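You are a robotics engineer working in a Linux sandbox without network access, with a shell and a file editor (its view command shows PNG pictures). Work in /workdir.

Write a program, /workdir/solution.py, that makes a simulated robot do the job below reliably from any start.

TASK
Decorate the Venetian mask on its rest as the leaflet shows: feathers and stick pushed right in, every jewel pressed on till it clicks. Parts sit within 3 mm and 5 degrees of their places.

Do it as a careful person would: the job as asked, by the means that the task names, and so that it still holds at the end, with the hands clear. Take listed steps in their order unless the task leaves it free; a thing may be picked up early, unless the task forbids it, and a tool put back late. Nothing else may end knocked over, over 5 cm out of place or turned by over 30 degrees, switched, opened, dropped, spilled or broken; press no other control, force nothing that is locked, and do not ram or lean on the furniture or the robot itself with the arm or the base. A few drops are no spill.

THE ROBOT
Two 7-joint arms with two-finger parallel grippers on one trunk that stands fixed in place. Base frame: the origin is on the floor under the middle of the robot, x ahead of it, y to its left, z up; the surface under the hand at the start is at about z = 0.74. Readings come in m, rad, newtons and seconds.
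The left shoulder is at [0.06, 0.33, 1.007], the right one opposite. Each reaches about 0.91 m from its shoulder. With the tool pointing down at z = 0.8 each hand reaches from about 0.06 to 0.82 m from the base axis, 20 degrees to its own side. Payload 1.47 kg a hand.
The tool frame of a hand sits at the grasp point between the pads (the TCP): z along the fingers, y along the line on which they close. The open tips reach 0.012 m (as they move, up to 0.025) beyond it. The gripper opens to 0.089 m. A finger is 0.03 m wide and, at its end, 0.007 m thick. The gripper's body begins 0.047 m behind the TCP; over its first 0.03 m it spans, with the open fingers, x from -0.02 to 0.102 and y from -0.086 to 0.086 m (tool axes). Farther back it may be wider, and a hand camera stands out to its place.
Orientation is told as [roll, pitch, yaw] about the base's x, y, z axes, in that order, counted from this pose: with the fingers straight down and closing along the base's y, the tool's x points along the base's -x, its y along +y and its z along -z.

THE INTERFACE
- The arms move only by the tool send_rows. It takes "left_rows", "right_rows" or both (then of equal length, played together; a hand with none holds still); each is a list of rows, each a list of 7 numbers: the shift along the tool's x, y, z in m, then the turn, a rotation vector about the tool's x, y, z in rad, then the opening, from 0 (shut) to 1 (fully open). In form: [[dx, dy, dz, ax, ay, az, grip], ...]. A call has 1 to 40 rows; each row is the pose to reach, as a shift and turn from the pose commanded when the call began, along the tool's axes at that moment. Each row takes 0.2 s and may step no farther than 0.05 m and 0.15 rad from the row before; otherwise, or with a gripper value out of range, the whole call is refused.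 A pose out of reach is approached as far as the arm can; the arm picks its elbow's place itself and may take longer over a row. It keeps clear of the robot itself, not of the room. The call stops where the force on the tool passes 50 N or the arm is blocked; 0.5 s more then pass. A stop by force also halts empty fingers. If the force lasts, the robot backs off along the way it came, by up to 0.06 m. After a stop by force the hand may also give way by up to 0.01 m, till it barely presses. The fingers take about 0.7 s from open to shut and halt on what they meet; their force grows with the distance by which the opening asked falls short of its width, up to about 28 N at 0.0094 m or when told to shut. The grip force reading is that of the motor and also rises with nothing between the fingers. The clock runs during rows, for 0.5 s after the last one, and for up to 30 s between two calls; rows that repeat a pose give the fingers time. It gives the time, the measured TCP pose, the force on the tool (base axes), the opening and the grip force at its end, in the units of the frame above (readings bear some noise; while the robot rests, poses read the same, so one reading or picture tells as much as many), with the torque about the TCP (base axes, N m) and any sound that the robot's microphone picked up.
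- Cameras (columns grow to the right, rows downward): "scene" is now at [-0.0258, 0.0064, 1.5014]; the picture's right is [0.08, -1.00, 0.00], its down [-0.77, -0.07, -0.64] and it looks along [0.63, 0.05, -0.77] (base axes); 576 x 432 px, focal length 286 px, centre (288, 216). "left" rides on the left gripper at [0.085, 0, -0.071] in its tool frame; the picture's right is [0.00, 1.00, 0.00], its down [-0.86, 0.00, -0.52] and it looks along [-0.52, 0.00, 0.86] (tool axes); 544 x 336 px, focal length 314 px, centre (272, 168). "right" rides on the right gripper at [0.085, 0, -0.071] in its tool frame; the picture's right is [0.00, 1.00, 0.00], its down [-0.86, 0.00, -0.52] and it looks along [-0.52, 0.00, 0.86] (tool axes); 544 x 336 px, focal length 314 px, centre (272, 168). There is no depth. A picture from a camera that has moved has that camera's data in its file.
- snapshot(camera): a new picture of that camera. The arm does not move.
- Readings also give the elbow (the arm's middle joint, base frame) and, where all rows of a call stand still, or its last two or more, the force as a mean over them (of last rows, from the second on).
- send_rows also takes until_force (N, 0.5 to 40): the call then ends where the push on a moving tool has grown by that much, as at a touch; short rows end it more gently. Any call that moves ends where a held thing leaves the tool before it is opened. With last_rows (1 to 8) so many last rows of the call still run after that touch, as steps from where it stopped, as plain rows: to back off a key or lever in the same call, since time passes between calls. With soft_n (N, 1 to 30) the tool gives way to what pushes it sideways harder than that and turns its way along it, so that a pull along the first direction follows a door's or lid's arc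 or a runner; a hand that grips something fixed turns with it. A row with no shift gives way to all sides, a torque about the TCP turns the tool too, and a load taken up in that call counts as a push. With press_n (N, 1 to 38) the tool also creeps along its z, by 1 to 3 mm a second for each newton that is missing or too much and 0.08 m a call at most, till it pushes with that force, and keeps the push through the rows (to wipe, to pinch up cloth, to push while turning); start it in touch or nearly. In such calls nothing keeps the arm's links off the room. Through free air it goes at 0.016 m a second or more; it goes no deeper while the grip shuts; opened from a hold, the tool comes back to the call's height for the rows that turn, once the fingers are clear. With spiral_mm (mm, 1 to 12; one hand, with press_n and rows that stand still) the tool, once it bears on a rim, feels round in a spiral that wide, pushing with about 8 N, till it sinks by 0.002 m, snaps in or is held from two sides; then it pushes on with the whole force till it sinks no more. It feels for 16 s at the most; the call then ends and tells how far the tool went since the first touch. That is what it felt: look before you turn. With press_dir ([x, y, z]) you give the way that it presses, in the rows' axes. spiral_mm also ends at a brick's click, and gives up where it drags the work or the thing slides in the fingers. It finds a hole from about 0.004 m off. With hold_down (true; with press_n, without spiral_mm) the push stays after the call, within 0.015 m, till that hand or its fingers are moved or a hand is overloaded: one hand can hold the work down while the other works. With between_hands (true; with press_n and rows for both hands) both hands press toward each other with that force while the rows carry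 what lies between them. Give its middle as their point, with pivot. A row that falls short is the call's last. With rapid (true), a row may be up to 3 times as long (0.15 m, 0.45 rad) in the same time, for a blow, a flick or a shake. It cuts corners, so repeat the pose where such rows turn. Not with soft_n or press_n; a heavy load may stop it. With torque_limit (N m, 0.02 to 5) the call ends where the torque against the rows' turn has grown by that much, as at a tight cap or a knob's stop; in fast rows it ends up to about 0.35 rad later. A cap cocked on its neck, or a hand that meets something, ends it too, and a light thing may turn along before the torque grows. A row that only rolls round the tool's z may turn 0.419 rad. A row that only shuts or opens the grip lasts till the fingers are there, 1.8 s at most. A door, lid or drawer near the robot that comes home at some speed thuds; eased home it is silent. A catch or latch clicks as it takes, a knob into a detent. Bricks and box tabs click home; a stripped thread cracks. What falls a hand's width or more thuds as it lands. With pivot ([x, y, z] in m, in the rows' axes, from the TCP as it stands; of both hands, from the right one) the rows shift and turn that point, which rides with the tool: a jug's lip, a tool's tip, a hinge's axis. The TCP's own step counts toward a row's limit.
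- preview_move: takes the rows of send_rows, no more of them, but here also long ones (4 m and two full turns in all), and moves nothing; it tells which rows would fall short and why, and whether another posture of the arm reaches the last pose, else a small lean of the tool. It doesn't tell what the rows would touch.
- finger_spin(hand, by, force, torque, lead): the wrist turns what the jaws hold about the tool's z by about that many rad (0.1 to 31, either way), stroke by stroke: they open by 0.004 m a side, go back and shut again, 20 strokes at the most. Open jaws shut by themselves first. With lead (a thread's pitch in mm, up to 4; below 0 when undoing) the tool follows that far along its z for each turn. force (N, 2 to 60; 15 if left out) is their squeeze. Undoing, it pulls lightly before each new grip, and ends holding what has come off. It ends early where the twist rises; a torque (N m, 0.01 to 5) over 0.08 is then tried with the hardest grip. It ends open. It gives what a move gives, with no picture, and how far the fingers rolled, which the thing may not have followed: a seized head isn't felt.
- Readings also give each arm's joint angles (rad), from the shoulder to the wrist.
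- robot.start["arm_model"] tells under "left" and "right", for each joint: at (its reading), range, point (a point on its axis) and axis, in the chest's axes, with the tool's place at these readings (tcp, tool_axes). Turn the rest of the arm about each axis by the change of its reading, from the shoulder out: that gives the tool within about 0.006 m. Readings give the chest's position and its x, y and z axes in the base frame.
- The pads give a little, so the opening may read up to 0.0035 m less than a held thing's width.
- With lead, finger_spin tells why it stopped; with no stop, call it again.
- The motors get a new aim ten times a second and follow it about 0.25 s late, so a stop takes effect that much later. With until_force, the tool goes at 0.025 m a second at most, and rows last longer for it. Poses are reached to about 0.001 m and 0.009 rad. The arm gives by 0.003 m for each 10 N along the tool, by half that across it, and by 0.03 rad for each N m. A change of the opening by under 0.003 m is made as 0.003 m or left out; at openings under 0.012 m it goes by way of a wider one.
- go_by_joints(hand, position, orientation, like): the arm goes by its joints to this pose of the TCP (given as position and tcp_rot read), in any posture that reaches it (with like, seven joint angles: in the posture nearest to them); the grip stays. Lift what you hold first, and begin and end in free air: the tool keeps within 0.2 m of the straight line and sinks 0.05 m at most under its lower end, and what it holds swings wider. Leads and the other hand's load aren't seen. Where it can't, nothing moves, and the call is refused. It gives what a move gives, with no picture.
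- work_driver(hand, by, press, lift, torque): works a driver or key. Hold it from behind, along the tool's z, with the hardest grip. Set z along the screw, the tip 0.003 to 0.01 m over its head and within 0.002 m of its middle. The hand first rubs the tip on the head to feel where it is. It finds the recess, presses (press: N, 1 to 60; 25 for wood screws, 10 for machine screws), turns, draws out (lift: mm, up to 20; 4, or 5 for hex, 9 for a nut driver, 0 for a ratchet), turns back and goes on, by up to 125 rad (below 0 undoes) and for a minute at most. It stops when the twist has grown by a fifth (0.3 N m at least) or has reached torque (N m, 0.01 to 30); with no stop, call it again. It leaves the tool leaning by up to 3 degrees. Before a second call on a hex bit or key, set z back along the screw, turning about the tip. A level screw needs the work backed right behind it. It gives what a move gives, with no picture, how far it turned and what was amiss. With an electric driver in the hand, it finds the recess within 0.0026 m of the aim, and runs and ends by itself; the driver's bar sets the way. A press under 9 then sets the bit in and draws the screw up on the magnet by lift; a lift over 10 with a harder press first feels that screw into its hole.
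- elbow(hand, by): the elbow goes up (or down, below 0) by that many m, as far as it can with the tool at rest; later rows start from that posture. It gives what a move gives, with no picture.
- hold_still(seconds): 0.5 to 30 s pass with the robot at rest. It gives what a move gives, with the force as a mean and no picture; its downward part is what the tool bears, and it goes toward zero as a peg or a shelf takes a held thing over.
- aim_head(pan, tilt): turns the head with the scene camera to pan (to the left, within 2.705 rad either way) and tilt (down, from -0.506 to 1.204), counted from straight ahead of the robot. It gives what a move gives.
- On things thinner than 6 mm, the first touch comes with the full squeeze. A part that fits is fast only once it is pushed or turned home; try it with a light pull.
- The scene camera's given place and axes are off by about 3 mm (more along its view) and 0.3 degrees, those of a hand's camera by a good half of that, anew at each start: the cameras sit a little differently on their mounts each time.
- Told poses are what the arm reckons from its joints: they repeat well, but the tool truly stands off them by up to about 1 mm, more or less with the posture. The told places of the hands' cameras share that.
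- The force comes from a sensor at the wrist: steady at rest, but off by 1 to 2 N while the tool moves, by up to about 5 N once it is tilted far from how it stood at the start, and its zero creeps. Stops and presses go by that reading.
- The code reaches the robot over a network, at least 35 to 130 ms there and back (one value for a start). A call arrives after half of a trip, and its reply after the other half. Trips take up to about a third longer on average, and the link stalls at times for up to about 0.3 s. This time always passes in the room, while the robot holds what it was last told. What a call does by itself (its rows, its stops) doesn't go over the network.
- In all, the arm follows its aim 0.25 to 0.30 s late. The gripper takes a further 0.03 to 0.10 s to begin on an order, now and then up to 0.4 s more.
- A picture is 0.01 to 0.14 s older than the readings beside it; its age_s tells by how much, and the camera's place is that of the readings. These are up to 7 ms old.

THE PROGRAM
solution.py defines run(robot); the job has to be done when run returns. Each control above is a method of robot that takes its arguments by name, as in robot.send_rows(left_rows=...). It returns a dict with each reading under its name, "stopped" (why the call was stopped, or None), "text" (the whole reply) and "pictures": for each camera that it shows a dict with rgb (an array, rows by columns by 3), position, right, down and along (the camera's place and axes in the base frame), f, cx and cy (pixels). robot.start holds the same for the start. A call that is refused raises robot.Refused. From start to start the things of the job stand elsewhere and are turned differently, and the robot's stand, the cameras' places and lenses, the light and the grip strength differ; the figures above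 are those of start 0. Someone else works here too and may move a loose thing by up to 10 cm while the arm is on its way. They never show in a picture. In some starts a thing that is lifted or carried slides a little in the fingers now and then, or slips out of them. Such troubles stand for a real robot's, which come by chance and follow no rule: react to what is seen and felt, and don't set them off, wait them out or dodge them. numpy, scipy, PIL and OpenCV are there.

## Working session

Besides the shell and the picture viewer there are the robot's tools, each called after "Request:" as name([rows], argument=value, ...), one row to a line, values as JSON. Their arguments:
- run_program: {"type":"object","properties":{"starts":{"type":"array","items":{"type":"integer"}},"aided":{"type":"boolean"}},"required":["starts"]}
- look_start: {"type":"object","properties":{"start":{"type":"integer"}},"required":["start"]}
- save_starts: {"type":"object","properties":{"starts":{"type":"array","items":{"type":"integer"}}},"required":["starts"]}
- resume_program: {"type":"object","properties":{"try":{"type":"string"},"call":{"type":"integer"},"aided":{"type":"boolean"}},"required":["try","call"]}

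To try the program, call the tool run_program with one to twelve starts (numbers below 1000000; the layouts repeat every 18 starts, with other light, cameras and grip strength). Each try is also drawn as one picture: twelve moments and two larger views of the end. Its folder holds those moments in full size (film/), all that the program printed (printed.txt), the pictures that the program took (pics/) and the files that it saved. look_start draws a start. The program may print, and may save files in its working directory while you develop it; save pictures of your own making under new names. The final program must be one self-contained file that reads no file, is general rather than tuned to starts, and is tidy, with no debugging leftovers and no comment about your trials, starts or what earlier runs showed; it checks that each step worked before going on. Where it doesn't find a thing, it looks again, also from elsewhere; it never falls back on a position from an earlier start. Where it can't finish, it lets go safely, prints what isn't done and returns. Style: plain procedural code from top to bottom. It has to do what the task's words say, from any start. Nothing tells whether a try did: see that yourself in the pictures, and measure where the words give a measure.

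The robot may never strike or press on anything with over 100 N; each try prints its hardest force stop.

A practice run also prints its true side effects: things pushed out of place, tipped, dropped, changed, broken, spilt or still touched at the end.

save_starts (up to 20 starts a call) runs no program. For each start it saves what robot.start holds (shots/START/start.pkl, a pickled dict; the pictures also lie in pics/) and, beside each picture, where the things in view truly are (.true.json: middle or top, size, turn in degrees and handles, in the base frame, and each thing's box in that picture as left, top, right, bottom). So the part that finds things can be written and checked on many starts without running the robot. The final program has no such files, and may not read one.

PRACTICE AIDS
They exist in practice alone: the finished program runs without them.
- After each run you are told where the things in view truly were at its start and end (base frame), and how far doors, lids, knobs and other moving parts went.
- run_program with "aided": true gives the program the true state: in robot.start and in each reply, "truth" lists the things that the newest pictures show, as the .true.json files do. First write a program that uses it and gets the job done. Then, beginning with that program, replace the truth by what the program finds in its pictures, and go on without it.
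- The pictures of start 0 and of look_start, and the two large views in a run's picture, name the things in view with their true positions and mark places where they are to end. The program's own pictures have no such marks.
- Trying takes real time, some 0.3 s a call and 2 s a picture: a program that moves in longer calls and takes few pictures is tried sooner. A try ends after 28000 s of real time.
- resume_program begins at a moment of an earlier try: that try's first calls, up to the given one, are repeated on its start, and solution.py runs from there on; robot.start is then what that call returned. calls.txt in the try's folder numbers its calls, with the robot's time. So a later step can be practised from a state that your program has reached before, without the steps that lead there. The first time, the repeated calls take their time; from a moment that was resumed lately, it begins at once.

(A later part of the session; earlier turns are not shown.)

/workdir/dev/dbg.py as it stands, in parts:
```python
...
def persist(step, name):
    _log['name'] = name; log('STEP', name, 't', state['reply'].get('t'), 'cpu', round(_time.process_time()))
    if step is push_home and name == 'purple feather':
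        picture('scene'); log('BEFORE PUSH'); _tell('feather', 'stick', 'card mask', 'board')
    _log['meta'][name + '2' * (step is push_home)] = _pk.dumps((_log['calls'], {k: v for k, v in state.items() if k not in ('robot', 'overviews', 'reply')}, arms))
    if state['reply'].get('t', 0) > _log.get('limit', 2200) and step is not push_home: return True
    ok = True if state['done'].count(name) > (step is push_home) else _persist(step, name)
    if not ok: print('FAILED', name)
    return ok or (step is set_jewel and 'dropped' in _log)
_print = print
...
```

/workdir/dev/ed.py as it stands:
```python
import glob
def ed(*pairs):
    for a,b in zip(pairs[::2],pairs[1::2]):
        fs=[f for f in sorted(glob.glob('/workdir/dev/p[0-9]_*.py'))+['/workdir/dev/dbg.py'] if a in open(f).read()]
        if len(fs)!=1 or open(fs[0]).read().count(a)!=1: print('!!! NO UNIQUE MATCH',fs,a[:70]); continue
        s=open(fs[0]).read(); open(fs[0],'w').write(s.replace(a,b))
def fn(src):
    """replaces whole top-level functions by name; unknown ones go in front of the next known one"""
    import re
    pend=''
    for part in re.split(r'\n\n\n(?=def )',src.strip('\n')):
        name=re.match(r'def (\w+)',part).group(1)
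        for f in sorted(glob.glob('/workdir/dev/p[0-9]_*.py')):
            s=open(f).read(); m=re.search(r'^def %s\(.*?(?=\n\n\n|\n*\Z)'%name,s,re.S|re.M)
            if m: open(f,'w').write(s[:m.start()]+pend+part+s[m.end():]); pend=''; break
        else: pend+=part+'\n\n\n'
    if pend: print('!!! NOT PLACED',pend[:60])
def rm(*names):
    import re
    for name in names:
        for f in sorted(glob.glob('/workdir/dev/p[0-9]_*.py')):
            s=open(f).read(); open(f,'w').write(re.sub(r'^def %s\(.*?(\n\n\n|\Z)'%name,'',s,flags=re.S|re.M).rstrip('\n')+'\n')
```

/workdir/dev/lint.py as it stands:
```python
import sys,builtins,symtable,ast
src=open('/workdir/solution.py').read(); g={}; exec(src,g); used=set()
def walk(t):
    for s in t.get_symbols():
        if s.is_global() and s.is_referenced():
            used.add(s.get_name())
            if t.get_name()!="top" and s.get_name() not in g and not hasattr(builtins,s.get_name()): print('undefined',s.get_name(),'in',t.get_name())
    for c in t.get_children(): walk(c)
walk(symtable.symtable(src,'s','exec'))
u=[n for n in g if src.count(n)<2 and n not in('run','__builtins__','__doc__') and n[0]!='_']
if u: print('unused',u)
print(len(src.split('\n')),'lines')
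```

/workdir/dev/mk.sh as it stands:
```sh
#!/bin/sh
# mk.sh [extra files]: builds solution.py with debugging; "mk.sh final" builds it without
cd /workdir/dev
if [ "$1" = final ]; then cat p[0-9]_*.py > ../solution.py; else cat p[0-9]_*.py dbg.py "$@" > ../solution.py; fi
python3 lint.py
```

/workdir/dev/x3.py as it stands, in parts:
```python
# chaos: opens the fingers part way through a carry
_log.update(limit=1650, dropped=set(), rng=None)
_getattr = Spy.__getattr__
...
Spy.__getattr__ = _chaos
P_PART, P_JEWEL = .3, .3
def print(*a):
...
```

Request:
run_program(starts=[2,15], aided=true)

```text
start 2: the program ran to its end; ended at 250 s after 126 calls; force stops 1, the hardest at 50 N; side effects: sm mask is still touched; sm stick is still touched; picture: runs/026_start2/film.png
truly, at the start (base frame, m): lilac crown middle [0.613, 0.31, 0.761], turned -90.0 degrees; pink petal middle [0.616, 0.178, 0.761], turned -90.0 degrees; left yellow brow middle [0.494, 0.315, 0.761], turned -90.0 degrees; left pink frill middle [0.516, 0.185, 0.761], turned -90.0 degrees; right yellow brow middle [0.478, -0.355, 0.761], turned -90.0 degrees; right pink frill middle [0.476, -0.225, 0.761], turned -90.0 degrees; purple feather middle [0.656, -0.298, 0.765], turned -180.0 degrees; orange feather middle [0.602, -0.355, 0.765], turned -180.0 degrees; teal feather middle [0.548, -0.298, 0.765], turned -180.0 degrees; gold stick middle [0.383, -0.331, 0.765], turned -180.0 degrees; red jewel middle [0.413, 0.042, 0.758], turned -90.0 degrees; green jewel middle [0.39, 0.091, 0.757], turned 25.0 degrees; blue jewel middle [0.413, 0.132, 0.757], turned -90.0 degrees; blue jewel middle [0.392, 0.19, 0.757], turned -90.0 degrees; teal jewel middle [0.426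, 0.334, 0.757], turned -41.0 degrees; card mask middle [0.527, -0.02, 0.774], turned -90.0 degrees
truly, at the end (base frame, m): lilac crown middle [0.606, 0.314, 0.761], turned -91.0 degrees; pink petal middle [0.608, 0.182, 0.761], turned -91.0 degrees; left yellow brow middle [0.487, 0.32, 0.761], turned -90.0 degrees; left pink frill middle [0.508, 0.189, 0.761], turned -90.0 degrees; right yellow brow middle [0.469, -0.351, 0.761], turned -90.0 degrees; right pink frill middle [0.466, -0.22, 0.761], turned -90.0 degrees; orange feather middle [0.642, -0.015, 0.763], turned -91.0 degrees; teal feather middle [0.617, -0.093, 0.763], turned -124.0 degrees; gold stick middle [0.412, -0.151, 0.762], turned 125.0 degrees; red jewel middle [0.405, 0.047, 0.758], turned -90.0 degrees; card mask middle [0.517, -0.015, 0.774], turned -90.0 degrees; mask work board middle [0.498, -0.015, 0.758], turned -90.0 degrees; mask leaflet middle [0.891, 0.032, 0.873], turned -71.0 degrees
orange feather stopped in row 23 (left hand): the force on the tool passed its limit at 50 N (the readings are from after the stop); the commanded pose is now the measured one
teal feather [100. -79. -11.] [100. -78. -11.] 1.7:3 2.1:8 2.2:11 2.4:14 3.8:16 6.3:16 10.1:15 12.0:16 13.9:18 [ 0.4 -0.9  0.8]
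stick the fingers came down on something

start 15: the program ran to its end; ended at 296 s after 161 calls; force stops 0; side effects: sm mask is still touched; picture: runs/026_start15/film.png
truly, at the start (base frame, m): lilac crown middle [0.563, 0.31, 0.761], turned -90.0 degrees; pink petal middle [0.566, 0.178, 0.761], turned -90.0 degrees; left yellow brow middle [0.444, 0.315, 0.761], turned -90.0 degrees; left pink frill middle [0.466, 0.185, 0.761], turned -90.0 degrees; right yellow brow middle [0.428, -0.355, 0.761], turned -90.0 degrees; right pink frill middle [0.426, -0.225, 0.761], turned -90.0 degrees; purple feather middle [0.606, -0.298, 0.765], turned -180.0 degrees; orange feather middle [0.552, -0.355, 0.765], turned -180.0 degrees; teal feather middle [0.498, -0.298, 0.765], turned -180.0 degrees; gold stick middle [0.333, -0.331, 0.765], turned -180.0 degrees; red jewel middle [0.354, 0.018, 0.758], turned -63.0 degrees; green jewel middle [0.363, 0.087, 0.757], turned -90.0 degrees; blue jewel middle [0.363, 0.132, 0.757], turned -90.0 degrees; blue jewel middle [0.363, 0.177, 0.757], turned -90.0 degrees; teal jewel middle [0.401, 0.194, 0.757], turned 151.0 degrees; card mask middle [0.477, -0.02, 0.774], turned -90.0 degrees
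truly, at the end (base frame, m): lilac crown middle [0.562, 0.309, 0.761], turned -90.0 degrees; pink petal middle [0.565, 0.177, 0.761], turned -90.0 degrees; left yellow brow middle [0.444, 0.314, 0.761], turned -90.0 degrees; left pink frill middle [0.465, 0.184, 0.761], turned -90.0 degrees; right yellow brow middle [0.426, -0.356, 0.761], turned -90.0 degrees; right pink frill middle [0.424, -0.226, 0.761], turned -90.0 degrees; orange feather middle [0.601, -0.022, 0.763], turned -90.0 degrees; teal feather middle [0.577, -0.099, 0.763], turned -124.0 degrees; gold stick middle [0.372, -0.155, 0.762], turned 122.0 degrees; red jewel middle [0.353, 0.018, 0.758], turned -63.0 degrees; white pearl stud middle [0.321, -0.119, 0.758], turned 65.0 degrees; card mask middle [0.476, -0.022, 0.774], turned -90.0 degrees; mask work board middle [0.456, -0.021, 0.758], turned -90.0 degrees; mask leaflet middle [0.8, 0.056, 0.873], turned -94.0 degrees
orange feather [125.   0. -11.] [125.  -1. -11.] -0.5:4 0.3:8 0.9:12 1.1:19 4.2:18 4.4:24 4.6:30 5.8:33 7.2:35 [-12.   10.5  32.5]
teal feather [100. -79. -11.] [101. -78. -11.] 0.1:2 0.4:6 0.5:9 0.8:13 1.1:17 1.4:20 2.1:23 3.7:24 3.9:29 [-11.8   9.   32. ]
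stick [-106. -132.  -12.] [-104. -133.  -12.] 0.4:5 0.9:12 2.3:13 3.9:15 6.6:16 8.6:16 9.2:20 9.6:24 9.9:32 [-11.7  10.2  33.7]
```

```bash
cd /workdir/dev; sed -i 's/limit=1650/limit=2000/; s/P_PART, P_JEWEL = .3, .3/P_PART, P_JEWEL = .4, .3/' x3.py; python3 - <<'E'
from ed import *
ed("(step is set_jewel and 'dropped' in _log)","(step in (set_jewel, lay_flat) and 'dropped' in _log)")
E
./mk.sh x3.py
```

```text
1713 lines
```

Request:
run_program(starts=[109,110,111,112,116,117,118,119,120,123,125,126], aided=true)

```text
start 109: the program ran to its end; ended at 2938 s after 1539 calls; force stops 0; side effects: none; picture: runs/027_start109/film.png
truly, at the start (base frame, m): lilac crown middle [0.513, 0.26, 0.761], turned -90.0 degrees; pink petal middle [0.516, 0.128, 0.761], turned -90.0 degrees; left yellow brow middle [0.394, 0.265, 0.761], turned -90.0 degrees; left pink frill middle [0.416, 0.135, 0.761], turned -90.0 degrees; right yellow brow middle [0.378, -0.405, 0.761], turned -90.0 degrees; right pink frill middle [0.376, -0.275, 0.761], turned -90.0 degrees; purple feather middle [0.556, -0.348, 0.765], turned -180.0 degrees; orange feather middle [0.502, -0.405, 0.765], turned -180.0 degrees; teal feather middle [0.448, -0.348, 0.765], turned -180.0 degrees; gold stick middle [0.283, -0.381, 0.765], turned -180.0 degrees; red jewel middle [0.313, -0.008, 0.758], turned -90.0 degrees; green jewel middle [0.313, 0.037, 0.757], turned -90.0 degrees; blue jewel middle [0.313, 0.082, 0.757], turned -90.0 degrees; blue jewel middle [0.313, 0.127, 0.757], turned -90.0 degrees; card mask middle [0.427, -0.07, 0.774], turned -90.0 degrees; mask work board middle [0.408, -0.07, 0.758], turned -90.0 degrees
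truly, at the end (base frame, m): lilac crown middle [0.312, -0.008, 0.767], turned 123.0 degrees; pink petal middle [0.454, -0.07, 0.779], turned -90.0 degrees; left yellow brow middle [0.43, -0.003, 0.779], turned -89.0 degrees; left pink frill middle [0.386, 0.029, 0.779], turned -90.0 degrees; right yellow brow middle [0.43, -0.138, 0.779], turned -90.0 degrees; right pink frill middle [0.385, -0.17, 0.779], turned -90.0 degrees; purple feather middle [0.527, 0.008, 0.763], turned -55.0 degrees; orange feather middle [0.551, -0.073, 0.763], turned -92.0 degrees; teal feather middle [0.527, -0.149, 0.763], turned -124.0 degrees; gold stick middle [0.321, -0.203, 0.762], turned 121.0 degrees; folded teal t-shirt middle [0.563, -0.604, 0.771], turned -89.0 degrees; red tape gun middle [0.437, -0.836, 0.769], turned 10.0 degrees; folded teal t-shirt middle [0.573, -0.6, 0.75], turned -91.0 degrees
FAILED crown
FAILED petal
FAILED lower middle
FAILED orange feather
FAILED orange feather

start 110: the program ran to its end; ended at 1573 s after 839 calls; force stops 0; side effects: none; picture: runs/027_start110/film.png
truly, at the start (base frame, m): lilac crown middle [0.613, 0.31, 0.761], turned -90.0 degrees; pink petal middle [0.616, 0.178, 0.761], turned -90.0 degrees; left yellow brow middle [0.494, 0.315, 0.761], turned -90.0 degrees; left pink frill middle [0.516, 0.185, 0.761], turned -90.0 degrees; right yellow brow middle [0.478, -0.355, 0.761], turned -90.0 degrees; right pink frill middle [0.476, -0.225, 0.761], turned -90.0 degrees; purple feather middle [0.656, -0.298, 0.765], turned -180.0 degrees; orange feather middle [0.602, -0.355, 0.765], turned -180.0 degrees; teal feather middle [0.548, -0.298, 0.765], turned -180.0 degrees; gold stick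 middle [0.383, -0.331, 0.765], turned -180.0 degrees; red jewel middle [0.413, 0.042, 0.758], turned -90.0 degrees; white pearl stud middle [0.344, 0.245, 0.758], turned 41.0 degrees; green jewel middle [0.39, 0.091, 0.757], turned 25.0 degrees; green jewel middle [0.324, 0.111, 0.746], turned 13.0 degrees; blue jewel middle [0.413, 0.132, 0.757], turned -90.0 degrees; blue jewel middle [0.368, 0.132, 0.757], turned -90.0 degrees
truly, at the end (base frame, m): lilac crown middle [0.57, -0.019, 0.779], turned -90.0 degrees; pink petal middle [0.555, -0.019, 0.783], turned -90.0 degrees; left yellow brow middle [0.531, 0.048, 0.779], turned -90.0 degrees; left pink frill middle [0.486, 0.081, 0.779], turned -89.0 degrees; right yellow brow middle [0.531, -0.086, 0.779], turned -90.0 degrees; right pink frill middle [0.486, -0.118, 0.779], turned -90.0 degrees; purple feather middle [0.628, 0.059, 0.763], turned -55.0 degrees; orange feather middle [0.652, -0.019, 0.763], turned -90.0 degrees; teal feather middle [0.629, -0.096, 0.763], turned -123.0 degrees; gold stick middle [0.424, -0.153, 0.762], turned 123.0 degrees; blue jewel middle [0.551, 0.072, 0.788], turned 164.0 degrees; red tape gun middle [0.537, -0.786, 0.769], turned 10.0 degrees; folded teal t-shirt middle [0.663, -0.554, 0.771], turned -89.0 degrees; folded teal t-shirt middle [0.673, -0.55, 0.75], turned -91.0 degrees

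start 111: the program ran to its end; ended at 1771 s after 940 calls; force stops 0; side effects: none; picture: runs/027_start111/film.png
truly, at the start (base frame, m): lilac crown middle [0.613, 0.26, 0.761], turned -90.0 degrees; pink petal middle [0.616, 0.128, 0.761], turned -90.0 degrees; left yellow brow middle [0.494, 0.265, 0.761], turned -90.0 degrees; left pink frill middle [0.516, 0.135, 0.761], turned -90.0 degrees; right yellow brow middle [0.478, -0.405, 0.761], turned -90.0 degrees; right pink frill middle [0.476, -0.275, 0.761], turned -90.0 degrees; purple feather middle [0.656, -0.348, 0.765], turned -180.0 degrees; orange feather middle [0.602, -0.405, 0.765], turned -180.0 degrees; teal feather middle [0.548, -0.348, 0.765], turned -180.0 degrees; gold stick middle [0.383, -0.381, 0.765], turned -180.0 degrees; red jewel middle [0.413, -0.008, 0.758], turned -90.0 degrees; white pearl stud middle [0.369, -0.281, 0.758], turned -122.0 degrees; green jewel middle [0.413, 0.037, 0.757], turned -90.0 degrees; blue jewel middle [0.413, 0.082, 0.757], turned -90.0 degrees; blue jewel middle [0.413, 0.127, 0.757], turned -90.0 degrees; teal jewel middle [0.437, 0.163, 0.757], turned -69.0 degrees
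truly, at the end (base frame, m): lilac crown middle [0.569, -0.069, 0.779], turned -90.0 degrees; pink petal middle [0.554, -0.069, 0.783], turned -90.0 degrees; left yellow brow middle [0.53, -0.001, 0.779], turned -90.0 degrees; left pink frill middle [0.485, 0.03, 0.779], turned -90.0 degrees; right yellow brow middle [0.531, -0.137, 0.779], turned -89.0 degrees; right pink frill middle [0.486, -0.169, 0.779], turned -90.0 degrees; purple feather middle [0.628, 0.009, 0.763], turned -56.0 degrees; orange feather middle [0.652, -0.07, 0.763], turned -91.0 degrees; teal feather middle [0.629, -0.146, 0.763], turned -124.0 degrees; gold stick middle [0.423, -0.202, 0.762], turned 121.0 degrees; blue jewel middle [0.549, 0.022, 0.788], turned 78.0 degrees; red tape gun middle [0.537, -0.836, 0.769], turned 10.0 degrees; folded teal t-shirt middle [0.663, -0.604, 0.771], turned -89.0 degrees; folded teal t-shirt middle [0.673, -0.6, 0.75], turned -91.0 degrees

start 112: the program ran to its end; ended at 1693 s after 905 calls; force stops 0; side effects: sm jewel3 on the floor; picture: runs/027_start112/film.png
truly, at the start (base frame, m): lilac crown middle [0.563, 0.41, 0.761], turned -90.0 degrees; pink petal middle [0.566, 0.278, 0.761], turned -90.0 degrees; left yellow brow middle [0.444, 0.415, 0.761], turned -90.0 degrees; left pink frill middle [0.466, 0.285, 0.761], turned -90.0 degrees; right yellow brow middle [0.428, -0.255, 0.761], turned -90.0 degrees; right pink frill middle [0.426, -0.125, 0.761], turned -90.0 degrees; purple feather middle [0.606, -0.198, 0.765], turned -180.0 degrees; orange feather middle [0.552, -0.255, 0.765], turned -180.0 degrees; teal feather middle [0.498, -0.198, 0.765], turned -180.0 degrees; gold stick middle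 [0.333, -0.231, 0.765], turned -180.0 degrees; red jewel middle [0.363, 0.142, 0.758], turned -90.0 degrees; card mask middle [0.477, 0.08, 0.774], turned -90.0 degrees; mask work board middle [0.458, 0.08, 0.758], turned -90.0 degrees; mask leaflet middle [0.81, 0.07, 0.873], turned -103.0 degrees; folded teal t-shirt middle [0.613, -0.454, 0.771], turned -89.0 degrees; folded teal t-shirt middle [0.623, -0.45, 0.75], turned -91.0 degrees
truly, at the end (base frame, m): lilac crown middle [0.52, 0.081, 0.779], turned -90.0 degrees; pink petal middle [0.505, 0.081, 0.783], turned -91.0 degrees; left yellow brow middle [0.481, 0.148, 0.779], turned -90.0 degrees; left pink frill middle [0.436, 0.181, 0.779], turned -89.0 degrees; right yellow brow middle [0.481, 0.013, 0.779], turned -90.0 degrees; right pink frill middle [0.435, -0.019, 0.779], turned -92.0 degrees; purple feather middle [0.578, 0.16, 0.763], turned -55.0 degrees; orange feather middle [0.603, 0.082, 0.763], turned -89.0 degrees; teal feather middle [0.578, 0.003, 0.763], turned -124.0 degrees; gold stick middle [0.374, -0.052, 0.762], turned 122.0 degrees; blue jewel middle [0.5, -0.01, 0.788], turned -177.0 degrees; red tape gun middle [0.487, -0.686, 0.769], turned 10.0 degrees; brown carton left bottom flap middle [0.408, -0.86, 0.748], turned to 0.0 degrees (shut 90.0, open 0.0); brown carton front bottom flap middle [0.405, -0.895, 0.742], turned to 0.0 degrees (shut 90.0, open 0.0); brown carton left wall middle [0.493, -0.86, 0.748], turned to 2.0 degrees (shut 90.0, open 0.0); folded teal t-shirt middle [0.613, -0.454, 0.771], turned -89.0 degrees
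truly, parts that move: brown carton left bottom flap turns from 90 (shut) to 0 (open) degrees: 0 at the start, 0 to 0 on the way, 0 at the end; brown carton left wall turns from 90 (shut) to 0 (open) degrees: 2 at the start, 2 to 2 on the way, 2 at the end; brown carton front bottom flap turns from 90 (shut) to 0 (open) degrees: 0 at the start, 0 to 0 on the way, 0 at the end
FAILED left crown

start 116: the program ran to its end; ended at 1744 s after 940 calls; force stops 0; side effects: none; picture: runs/027_start116/film.png
truly, at the start (base frame, m): lilac crown middle [0.613, 0.36, 0.761], turned -90.0 degrees; pink petal middle [0.616, 0.228, 0.761], turned -90.0 degrees; left yellow brow middle [0.494, 0.365, 0.761], turned -90.0 degrees; left pink frill middle [0.516, 0.235, 0.761], turned -90.0 degrees; right yellow brow middle [0.478, -0.305, 0.761], turned -90.0 degrees; right pink frill middle [0.476, -0.175, 0.761], turned -90.0 degrees; purple feather middle [0.656, -0.248, 0.765], turned -180.0 degrees; orange feather middle [0.602, -0.305, 0.765], turned -180.0 degrees; teal feather middle [0.548, -0.248, 0.765], turned -180.0 degrees; gold stick middle [0.383, -0.281, 0.765], turned -180.0 degrees; red jewel middle [0.413, 0.092, 0.758], turned -90.0 degrees; white pearl stud middle [0.382, 0.038, 0.758], turned -109.0 degrees; green jewel middle [0.413, 0.137, 0.757], turned -90.0 degrees; green jewel middle [0.372, 0.114, 0.757], turned -102.0 degrees; blue jewel middle [0.413, 0.182, 0.757], turned -90.0 degrees; blue jewel middle [0.368, 0.182, 0.757], turned -90.0 degrees
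truly, at the end (base frame, m): lilac crown middle [0.57, 0.031, 0.779], turned -90.0 degrees; pink petal middle [0.555, 0.031, 0.783], turned -90.0 degrees; left yellow brow middle [0.531, 0.099, 0.779], turned -91.0 degrees; left pink frill middle [0.485, 0.131, 0.779], turned -89.0 degrees; right yellow brow middle [0.53, -0.036, 0.779], turned -90.0 degrees; right pink frill middle [0.486, -0.068, 0.779], turned -91.0 degrees; purple feather middle [0.629, 0.108, 0.763], turned -57.0 degrees; orange feather middle [0.652, 0.031, 0.763], turned -90.0 degrees; teal feather middle [0.628, -0.047, 0.763], turned -124.0 degrees; gold stick middle [0.423, -0.102, 0.762], turned 122.0 degrees; red tape gun middle [0.537, -0.736, 0.769], turned 10.0 degrees; brown carton left bottom flap middle [0.458, -0.91, 0.748], turned to 0.0 degrees (shut 90.0, open 0.0); folded teal t-shirt middle [0.663, -0.504, 0.771], turned -89.0 degrees
truly, parts that move: brown carton left bottom flap turns from 90 (shut) to 0 (open) degrees: 0 at the start, 0 to 0 on the way, 0 at the end

start 117: the program ran to its end; ended at 1270 s after 697 calls; force stops 0; side effects: none; picture: runs/027_start117/film.png
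truly, at the start (base frame, m): lilac crown middle [0.563, 0.41, 0.761], turned -90.0 degrees; pink petal middle [0.566, 0.278, 0.761], turned -90.0 degrees; left yellow brow middle [0.444, 0.415, 0.761], turned -90.0 degrees; left pink frill middle [0.466, 0.285, 0.761], turned -90.0 degrees; right yellow brow middle [0.428, -0.255, 0.761], turned -90.0 degrees; right pink frill middle [0.426, -0.125, 0.761], turned -90.0 degrees; purple feather middle [0.606, -0.198, 0.765], turned -180.0 degrees; orange feather middle [0.552, -0.255, 0.765], turned -180.0 degrees; teal feather middle [0.498, -0.198, 0.765], turned -180.0 degrees; gold stick middle [0.333, -0.231, 0.765], turned -180.0 degrees; red jewel middle [0.336, 0.141, 0.758], turned -29.0 degrees; white pearl stud middle [0.316, -0.054, 0.758], turned 128.0 degrees; green jewel middle [0.365, 0.205, 0.757], turned -93.0 degrees; blue jewel middle [0.333, 0.246, 0.757], turned 11.0 degrees; blue jewel middle [0.375, 0.297, 0.757], turned -43.0 degrees; teal jewel middle [0.376, 0.374, 0.757], turned -49.0 degrees
truly, at the end (base frame, m): lilac crown middle [0.52, 0.082, 0.779], turned -90.0 degrees; pink petal middle [0.505, 0.082, 0.783], turned -89.0 degrees; left yellow brow middle [0.48, 0.149, 0.779], turned -89.0 degrees; left pink frill middle [0.434, 0.18, 0.779], turned -89.0 degrees; right yellow brow middle [0.48, 0.014, 0.779], turned -89.0 degrees; right pink frill middle [0.436, -0.018, 0.779], turned -91.0 degrees; purple feather middle [0.577, 0.162, 0.763], turned -54.0 degrees; orange feather middle [0.602, 0.083, 0.763], turned -89.0 degrees; teal feather middle [0.58, 0.006, 0.763], turned -122.0 degrees; gold stick middle [0.374, -0.053, 0.762], turned 34.0 degrees; red jewel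 middle [0.496, 0.081, 0.793], turned -30.0 degrees; red tape gun middle [0.487, -0.686, 0.769], turned 10.0 degrees; brown carton left bottom flap middle [0.408, -0.86, 0.748], turned to 0.0 degrees (shut 90.0, open 0.0); brown carton front bottom flap middle [0.405, -0.895, 0.742], turned to 0.0 degrees (shut 90.0, open 0.0); brown carton left wall middle [0.493, -0.86, 0.748], turned to 2.0 degrees (shut 90.0, open 0.0); folded teal t-shirt middle [0.613, -0.454, 0.771], turned -89.0 degrees
truly, parts that move: brown carton left bottom flap turns from 90 (shut) to 0 (open) degrees: 0 at the start, 0 to 0 on the way, 0 at the end; brown carton front bottom flap turns from 90 (shut) to 0 (open) degrees: 0 at the start, 0 to 0 on the way, 0 at the end; brown carton left wall turns from 90 (shut) to 0 (open) degrees: 2 at the start, 2 to 2 on the way, 2 at the end

start 118: the program ran to its end; ended at 1603 s after 806 calls; force stops 0; side effects: none; picture: runs/027_start118/film.png
truly, at the start (base frame, m): lilac crown middle [0.663, 0.26, 0.761], turned -90.0 degrees; pink petal middle [0.666, 0.128, 0.761], turned -90.0 degrees; left yellow brow middle [0.544, 0.265, 0.761], turned -90.0 degrees; left pink frill middle [0.566, 0.135, 0.761], turned -90.0 degrees; right yellow brow middle [0.528, -0.405, 0.761], turned -90.0 degrees; right pink frill middle [0.526, -0.275, 0.761], turned -90.0 degrees; purple feather middle [0.706, -0.348, 0.765], turned -180.0 degrees; orange feather middle [0.652, -0.405, 0.765], turned -180.0 degrees; teal feather middle [0.598, -0.348, 0.765], turned -180.0 degrees; gold stick middle [0.433, -0.381, 0.765], turned -180.0 degrees; red jewel middle [0.463, -0.008, 0.758], turned -90.0 degrees; white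 pearl stud middle [0.368, 0.211, 0.747], turned 100.0 degrees; green jewel middle [0.463, 0.037, 0.757], turned -90.0 degrees; green jewel middle [0.418, 0.037, 0.757], turned -90.0 degrees; blue jewel middle [0.463, 0.082, 0.757], turned -90.0 degrees; blue jewel middle [0.402, 0.109, 0.757], turned -58.0 degrees
truly, at the end (base frame, m): lilac crown middle [0.619, -0.069, 0.779], turned -90.0 degrees; pink petal middle [0.605, -0.07, 0.783], turned -89.0 degrees; left yellow brow middle [0.58, -0.002, 0.779], turned -89.0 degrees; left pink frill middle [0.535, 0.029, 0.779], turned -90.0 degrees; right yellow brow middle [0.581, -0.137, 0.779], turned -90.0 degrees; right pink frill middle [0.535, -0.17, 0.779], turned -91.0 degrees; purple feather middle [0.678, 0.008, 0.763], turned -56.0 degrees; orange feather middle [0.702, -0.069, 0.763], turned -89.0 degrees; teal feather middle [0.679, -0.147, 0.763], turned -123.0 degrees; gold stick middle [0.473, -0.202, 0.762], turned 121.0 degrees; blue jewel middle [0.6, 0.021, 0.788], turned 152.0 degrees

start 119: the program ran to its end; ended at 2150 s after 1119 calls; force stops 0; side effects: none; picture: runs/027_start119/film.png
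truly, at the start (base frame, m): lilac crown middle [0.613, 0.26, 0.761], turned -90.0 degrees; pink petal middle [0.616, 0.128, 0.761], turned -90.0 degrees; left yellow brow middle [0.494, 0.265, 0.761], turned -90.0 degrees; left pink frill middle [0.516, 0.135, 0.761], turned -90.0 degrees; right yellow brow middle [0.478, -0.405, 0.761], turned -90.0 degrees; right pink frill middle [0.476, -0.275, 0.761], turned -90.0 degrees; purple feather middle [0.656, -0.348, 0.765], turned 180.0 degrees; orange feather middle [0.602, -0.405, 0.765], turned 180.0 degrees; teal feather middle [0.548, -0.348, 0.765], turned 180.0 degrees; gold stick middle [0.383, -0.381, 0.765], turned -180.0 degrees; red jewel middle [0.418, -0.042, 0.758], turned 56.0 degrees; white pearl stud middle [0.383, -0.069, 0.758], turned 19.0 degrees; green jewel middle [0.413, 0.037, 0.757], turned -90.0 degrees; green jewel middle [0.325, 0.061, 0.746], turned 132.0 degrees; blue jewel middle [0.413, 0.082, 0.757], turned -90.0 degrees; blue jewel middle [0.368, 0.082, 0.757], turned -90.0 degrees
truly, at the end (base frame, m): lilac crown middle [0.569, -0.07, 0.779], turned -91.0 degrees; pink petal middle [0.555, -0.069, 0.783], turned -90.0 degrees; left yellow brow middle [0.531, -0.003, 0.779], turned -90.0 degrees; left pink frill middle [0.486, 0.03, 0.779], turned -90.0 degrees; right yellow brow middle [0.53, -0.137, 0.779], turned -91.0 degrees; right pink frill middle [0.485, -0.169, 0.779], turned -91.0 degrees; purple feather middle [0.628, 0.008, 0.763], turned -56.0 degrees; orange feather middle [0.652, -0.07, 0.763], turned -90.0 degrees; teal feather middle [0.628, -0.148, 0.763], turned -125.0 degrees; gold stick middle [0.423, -0.203, 0.762], turned 122.0 degrees; red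 tape gun middle [0.537, -0.836, 0.769], turned 10.0 degrees; folded teal t-shirt middle [0.663, -0.605, 0.771], turned -89.0 degrees; folded teal t-shirt middle [0.673, -0.601, 0.75], turned -91.0 degrees
FAILED left crown

start 120: the program ran to its end; ended at 1185 s after 660 calls; force stops 0; side effects: none; picture: runs/027_start120/film.png
truly, at the start (base frame, m): lilac crown middle [0.613, 0.31, 0.761], turned -90.0 degrees; pink petal middle [0.616, 0.178, 0.761], turned -90.0 degrees; left yellow brow middle [0.494, 0.315, 0.761], turned -90.0 degrees; left pink frill middle [0.516, 0.185, 0.761], turned -90.0 degrees; right yellow brow middle [0.478, -0.355, 0.761], turned -90.0 degrees; right pink frill middle [0.476, -0.225, 0.761], turned -90.0 degrees; purple feather middle [0.656, -0.298, 0.765], turned -180.0 degrees; orange feather middle [0.602, -0.355, 0.765], turned -180.0 degrees; teal feather middle [0.548, -0.298, 0.765], turned -180.0 degrees; gold stick middle [0.383, -0.331, 0.765], turned -180.0 degrees; red jewel middle [0.391, 0.003, 0.758], turned 121.0 degrees; white pearl stud middle [0.35, -0.191, 0.758], turned -32.0 degrees; green jewel middle [0.391, 0.09, 0.757], turned -14.0 degrees; green jewel middle [0.31, 0.071, 0.746], turned 167.0 degrees; blue jewel middle [0.413, 0.132, 0.757], turned -90.0 degrees; blue jewel middle [0.323, 0.116, 0.746], turned -177.0 degrees
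truly, at the end (base frame, m): lilac crown middle [0.57, -0.019, 0.779], turned -90.0 degrees; pink petal middle [0.555, -0.019, 0.783], turned -90.0 degrees; left yellow brow middle [0.531, 0.048, 0.779], turned -90.0 degrees; left pink frill middle [0.486, 0.08, 0.779], turned -91.0 degrees; right yellow brow middle [0.531, -0.087, 0.779], turned -90.0 degrees; right pink frill middle [0.485, -0.119, 0.779], turned -91.0 degrees; purple feather middle [0.629, 0.058, 0.763], turned -57.0 degrees; orange feather middle [0.653, -0.021, 0.763], turned -91.0 degrees; teal feather middle [0.629, -0.097, 0.763], turned -123.0 degrees; gold stick middle [0.424, -0.153, 0.762], turned 121.0 degrees; blue jewel middle [0.551, 0.072, 0.788], turned 130.0 degrees; red tape gun middle [0.537, -0.786, 0.769], turned 10.0 degrees; folded teal t-shirt middle [0.663, -0.554, 0.771], turned -89.0 degrees

start 123: the program ran to its end; ended at 1584 s after 816 calls; force stops 0; side effects: none; picture: runs/027_start123/film.png
truly, at the start (base frame, m): lilac crown middle [0.563, 0.31, 0.761], turned -90.0 degrees; pink petal middle [0.566, 0.178, 0.761], turned -90.0 degrees; left yellow brow middle [0.444, 0.315, 0.761], turned -90.0 degrees; left pink frill middle [0.466, 0.185, 0.761], turned -90.0 degrees; right yellow brow middle [0.428, -0.355, 0.761], turned -90.0 degrees; right pink frill middle [0.426, -0.225, 0.761], turned -90.0 degrees; purple feather middle [0.606, -0.298, 0.765], turned -180.0 degrees; orange feather middle [0.552, -0.355, 0.765], turned -180.0 degrees; teal feather middle [0.498, -0.298, 0.765], turned -180.0 degrees; gold stick middle [0.333, -0.331, 0.765], turned -180.0 degrees; red jewel middle [0.354, 0.018, 0.758],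 turned -63.0 degrees; teal jewel middle [0.401, 0.194, 0.757], turned 151.0 degrees; card mask middle [0.477, -0.02, 0.774], turned -90.0 degrees; mask work board middle [0.458, -0.02, 0.758], turned -90.0 degrees; mask leaflet middle [0.8, 0.056, 0.873], turned -94.0 degrees
truly, at the end (base frame, m): lilac crown middle [0.52, -0.019, 0.779], turned -90.0 degrees; pink petal middle [0.505, -0.02, 0.783], turned -90.0 degrees; left yellow brow middle [0.48, 0.047, 0.779], turned -90.0 degrees; left pink frill middle [0.435, 0.08, 0.779], turned -89.0 degrees; right yellow brow middle [0.48, -0.087, 0.779], turned -90.0 degrees; right pink frill middle [0.436, -0.119, 0.779], turned -91.0 degrees; purple feather middle [0.579, 0.057, 0.763], turned -57.0 degrees; orange feather middle [0.602, -0.019, 0.763], turned -89.0 degrees; teal feather middle [0.578, -0.098, 0.763], turned -124.0 degrees; gold stick middle [0.374, -0.154, 0.762], turned 123.0 degrees; red tape gun middle [0.487, -0.786, 0.769], turned 10.0 degrees; folded teal t-shirt middle [0.613, -0.554, 0.771], turned -89.0 degrees; folded teal t-shirt middle [0.623, -0.55, 0.75], turned -91.0 degrees

start 125: the program ran to its end; ended at 1369 s after 735 calls; force stops 0; side effects: none; picture: runs/027_start125/film.png
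truly, at the start (base frame, m): lilac crown middle [0.613, 0.36, 0.761], turned -90.0 degrees; pink petal middle [0.616, 0.228, 0.761], turned -90.0 degrees; left yellow brow middle [0.494, 0.365, 0.761], turned -90.0 degrees; left pink frill middle [0.516, 0.235, 0.761], turned -90.0 degrees; right yellow brow middle [0.478, -0.305, 0.761], turned -90.0 degrees; right pink frill middle [0.476, -0.175, 0.761], turned -90.0 degrees; purple feather middle [0.656, -0.248, 0.765], turned -180.0 degrees; orange feather middle [0.602, -0.305, 0.765], turned -180.0 degrees; teal feather middle [0.548, -0.248, 0.765], turned -180.0 degrees; gold stick middle [0.383, -0.281, 0.765], turned -180.0 degrees; red jewel middle [0.413, 0.092, 0.758], turned -90.0 degrees; card mask middle [0.527, 0.03, 0.774], turned -90.0 degrees; mask work board middle [0.508, 0.03, 0.758], turned -90.0 degrees
truly, at the end (base frame, m): lilac crown middle [0.57, 0.031, 0.779], turned -90.0 degrees; pink petal middle [0.555, 0.031, 0.783], turned -90.0 degrees; left yellow brow middle [0.53, 0.099, 0.779], turned -90.0 degrees; left pink frill middle [0.486, 0.13, 0.779], turned -89.0 degrees; right yellow brow middle [0.531, -0.036, 0.779], turned -91.0 degrees; right pink frill middle [0.486, -0.068, 0.779], turned -89.0 degrees; purple feather middle [0.629, 0.108, 0.763], turned -57.0 degrees; orange feather middle [0.652, 0.03, 0.763], turned -91.0 degrees; teal feather middle [0.628, -0.048, 0.763], turned -125.0 degrees; gold stick middle [0.424, -0.102, 0.762], turned 122.0 degrees; red tape gun middle [0.537, -0.736, 0.769], turned 10.0 degrees; brown carton left bottom flap middle [0.458, -0.91, 0.748], turned to 0.0 degrees (shut 90.0, open 0.0); folded teal t-shirt middle [0.663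, -0.504, 0.771], turned -89.0 degrees
truly, parts that move: brown carton left bottom flap turns from 90 (shut) to 0 (open) degrees: 0 at the start, 0 to 0 on the way, 0 at the end

start 126: the program ran to its end; ended at 1454 s after 761 calls; force stops 0; side effects: none; picture: runs/027_start126/film.png
truly, at the start (base frame, m): lilac crown middle [0.563, 0.46, 0.761], turned -90.0 degrees; pink petal middle [0.566, 0.328, 0.761], turned -90.0 degrees; left yellow brow middle [0.444, 0.465, 0.761], turned -90.0 degrees; left pink frill middle [0.466, 0.335, 0.761], turned -90.0 degrees; right yellow brow middle [0.428, -0.205, 0.761], turned -90.0 degrees; right pink frill middle [0.426, -0.075, 0.761], turned -90.0 degrees; purple feather middle [0.606, -0.148, 0.765], turned -180.0 degrees; orange feather middle [0.552, -0.205, 0.765], turned -180.0 degrees; teal feather middle [0.498, -0.148, 0.765], turned -180.0 degrees; gold stick middle [0.333, -0.181, 0.765], turned -180.0 degrees; red jewel middle [0.363, 0.192, 0.758], turned -90.0 degrees; green jewel middle [0.363, 0.237, 0.757], turned -90.0 degrees; blue jewel middle [0.363, 0.282, 0.757], turned -90.0 degrees; blue jewel middle [0.363, 0.327, 0.757], turned -90.0 degrees; teal jewel middle [0.37, 0.399, 0.757], turned 135.0 degrees; card mask middle [0.477, 0.13, 0.774], turned -90.0 degrees
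truly, at the end (base frame, m): lilac crown middle [0.52, 0.132, 0.779], turned -90.0 degrees; pink petal middle [0.505, 0.132, 0.783], turned -90.0 degrees; left yellow brow middle [0.48, 0.198, 0.779], turned -89.0 degrees; left pink frill middle [0.436, 0.231, 0.779], turned -89.0 degrees; right yellow brow middle [0.481, 0.064, 0.779], turned -90.0 degrees; right pink frill middle [0.436, 0.032, 0.779], turned -91.0 degrees; purple feather middle [0.578, 0.21, 0.763], turned -55.0 degrees; orange feather middle [0.602, 0.131, 0.763], turned -90.0 degrees; teal feather middle [0.579, 0.054, 0.763], turned -123.0 degrees; gold stick middle [0.374, -0.003, 0.762], turned 122.0 degrees; red jewel middle [0.496, 0.131, 0.793], turned -90.0 degrees; teal jewel middle [0.439, 0.033, 0.788], turned -135.0 degrees; red tape gun middle [0.487, -0.636, 0.769], turned 10.0 degrees; brown carton left bottom flap middle [0.408, -0.81, 0.748], turned to 0.0 degrees (shut 90.0, open 0.0); brown carton front bottom flap middle [0.404, -0.845, 0.742], turned to 0.0 degrees (shut 90.0, open 0.0); brown carton left wall middle [0.493, -0.81, 0.748], turned to 2.0 degrees (shut 90.0, open 0.0)
truly, parts that move: brown carton left bottom flap turns from 90 (shut) to 0 (open) degrees: 0 at the start, 0 to 0 on the way, 0 at the end; brown carton front bottom flap turns from 90 (shut) to 0 (open) degrees: 0 at the start, 0 to 0 on the way, 0 at the end; brown carton left wall turns from 90 (shut) to 0 (open) degrees: 2 at the start, 2 to 2 on the way, 2 at the end
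```

```bash
cd /workdir/dev; ./mk.sh final; wc /workdir/solution.py; ls; ls /workdir
```

```text
1611 lines
 1610 10012 73463 /workdir/solution.py
a1.py
a10.py
a11.py
a12.py
a2.py
a3.py
a4.py
a5.py
a6.py
a7.py
a8.py
a9.py
b1.py
b2.py
b3.py
b4.py
b5.py
b6.py
b7.py
b8.py
b9.py
bak5
bak6
bak7
c0.py
c1.py
c20.py
c21.py
c22.py
c23.py
c24.py
c25.py
c26.py
c27.py
c28.py
c29.py
c30.py
c31.py
c32.py
c33.py
c34.py
c35.py
c36.py
c37.py
c38.py
c39.py
c40.py
c41.py
c42.py
c43.py
c44.py
c45.py
c46.py
c47.py
c48.py
c49.py
c50.py
cal0.pkl
cal7.pkl
dbg.py
e1.py
e2.py
e3.py
ed.py
g1.py
jd.py
jlist.pkl
lib0.py
lint.py
maskortho.pkl
mk.sh
mont.py
off.py
ov.pkl
p1_kit.py
p2_motion.py
p3_vision.py
p4_jewelvision.py
p5_find.py
p6_parts.py
p7_jewels.py
p8_run.py
pv.sh
rs.py
st.py
sym.pkl
t1.py
t2.py
t3.py
t4.py
t5.py
t6.py
t7.py
t8.py
v0.py
x1.py
x2.py
x3.py
x4.py
dev
pics
runs
shots
solution.py
start0
```

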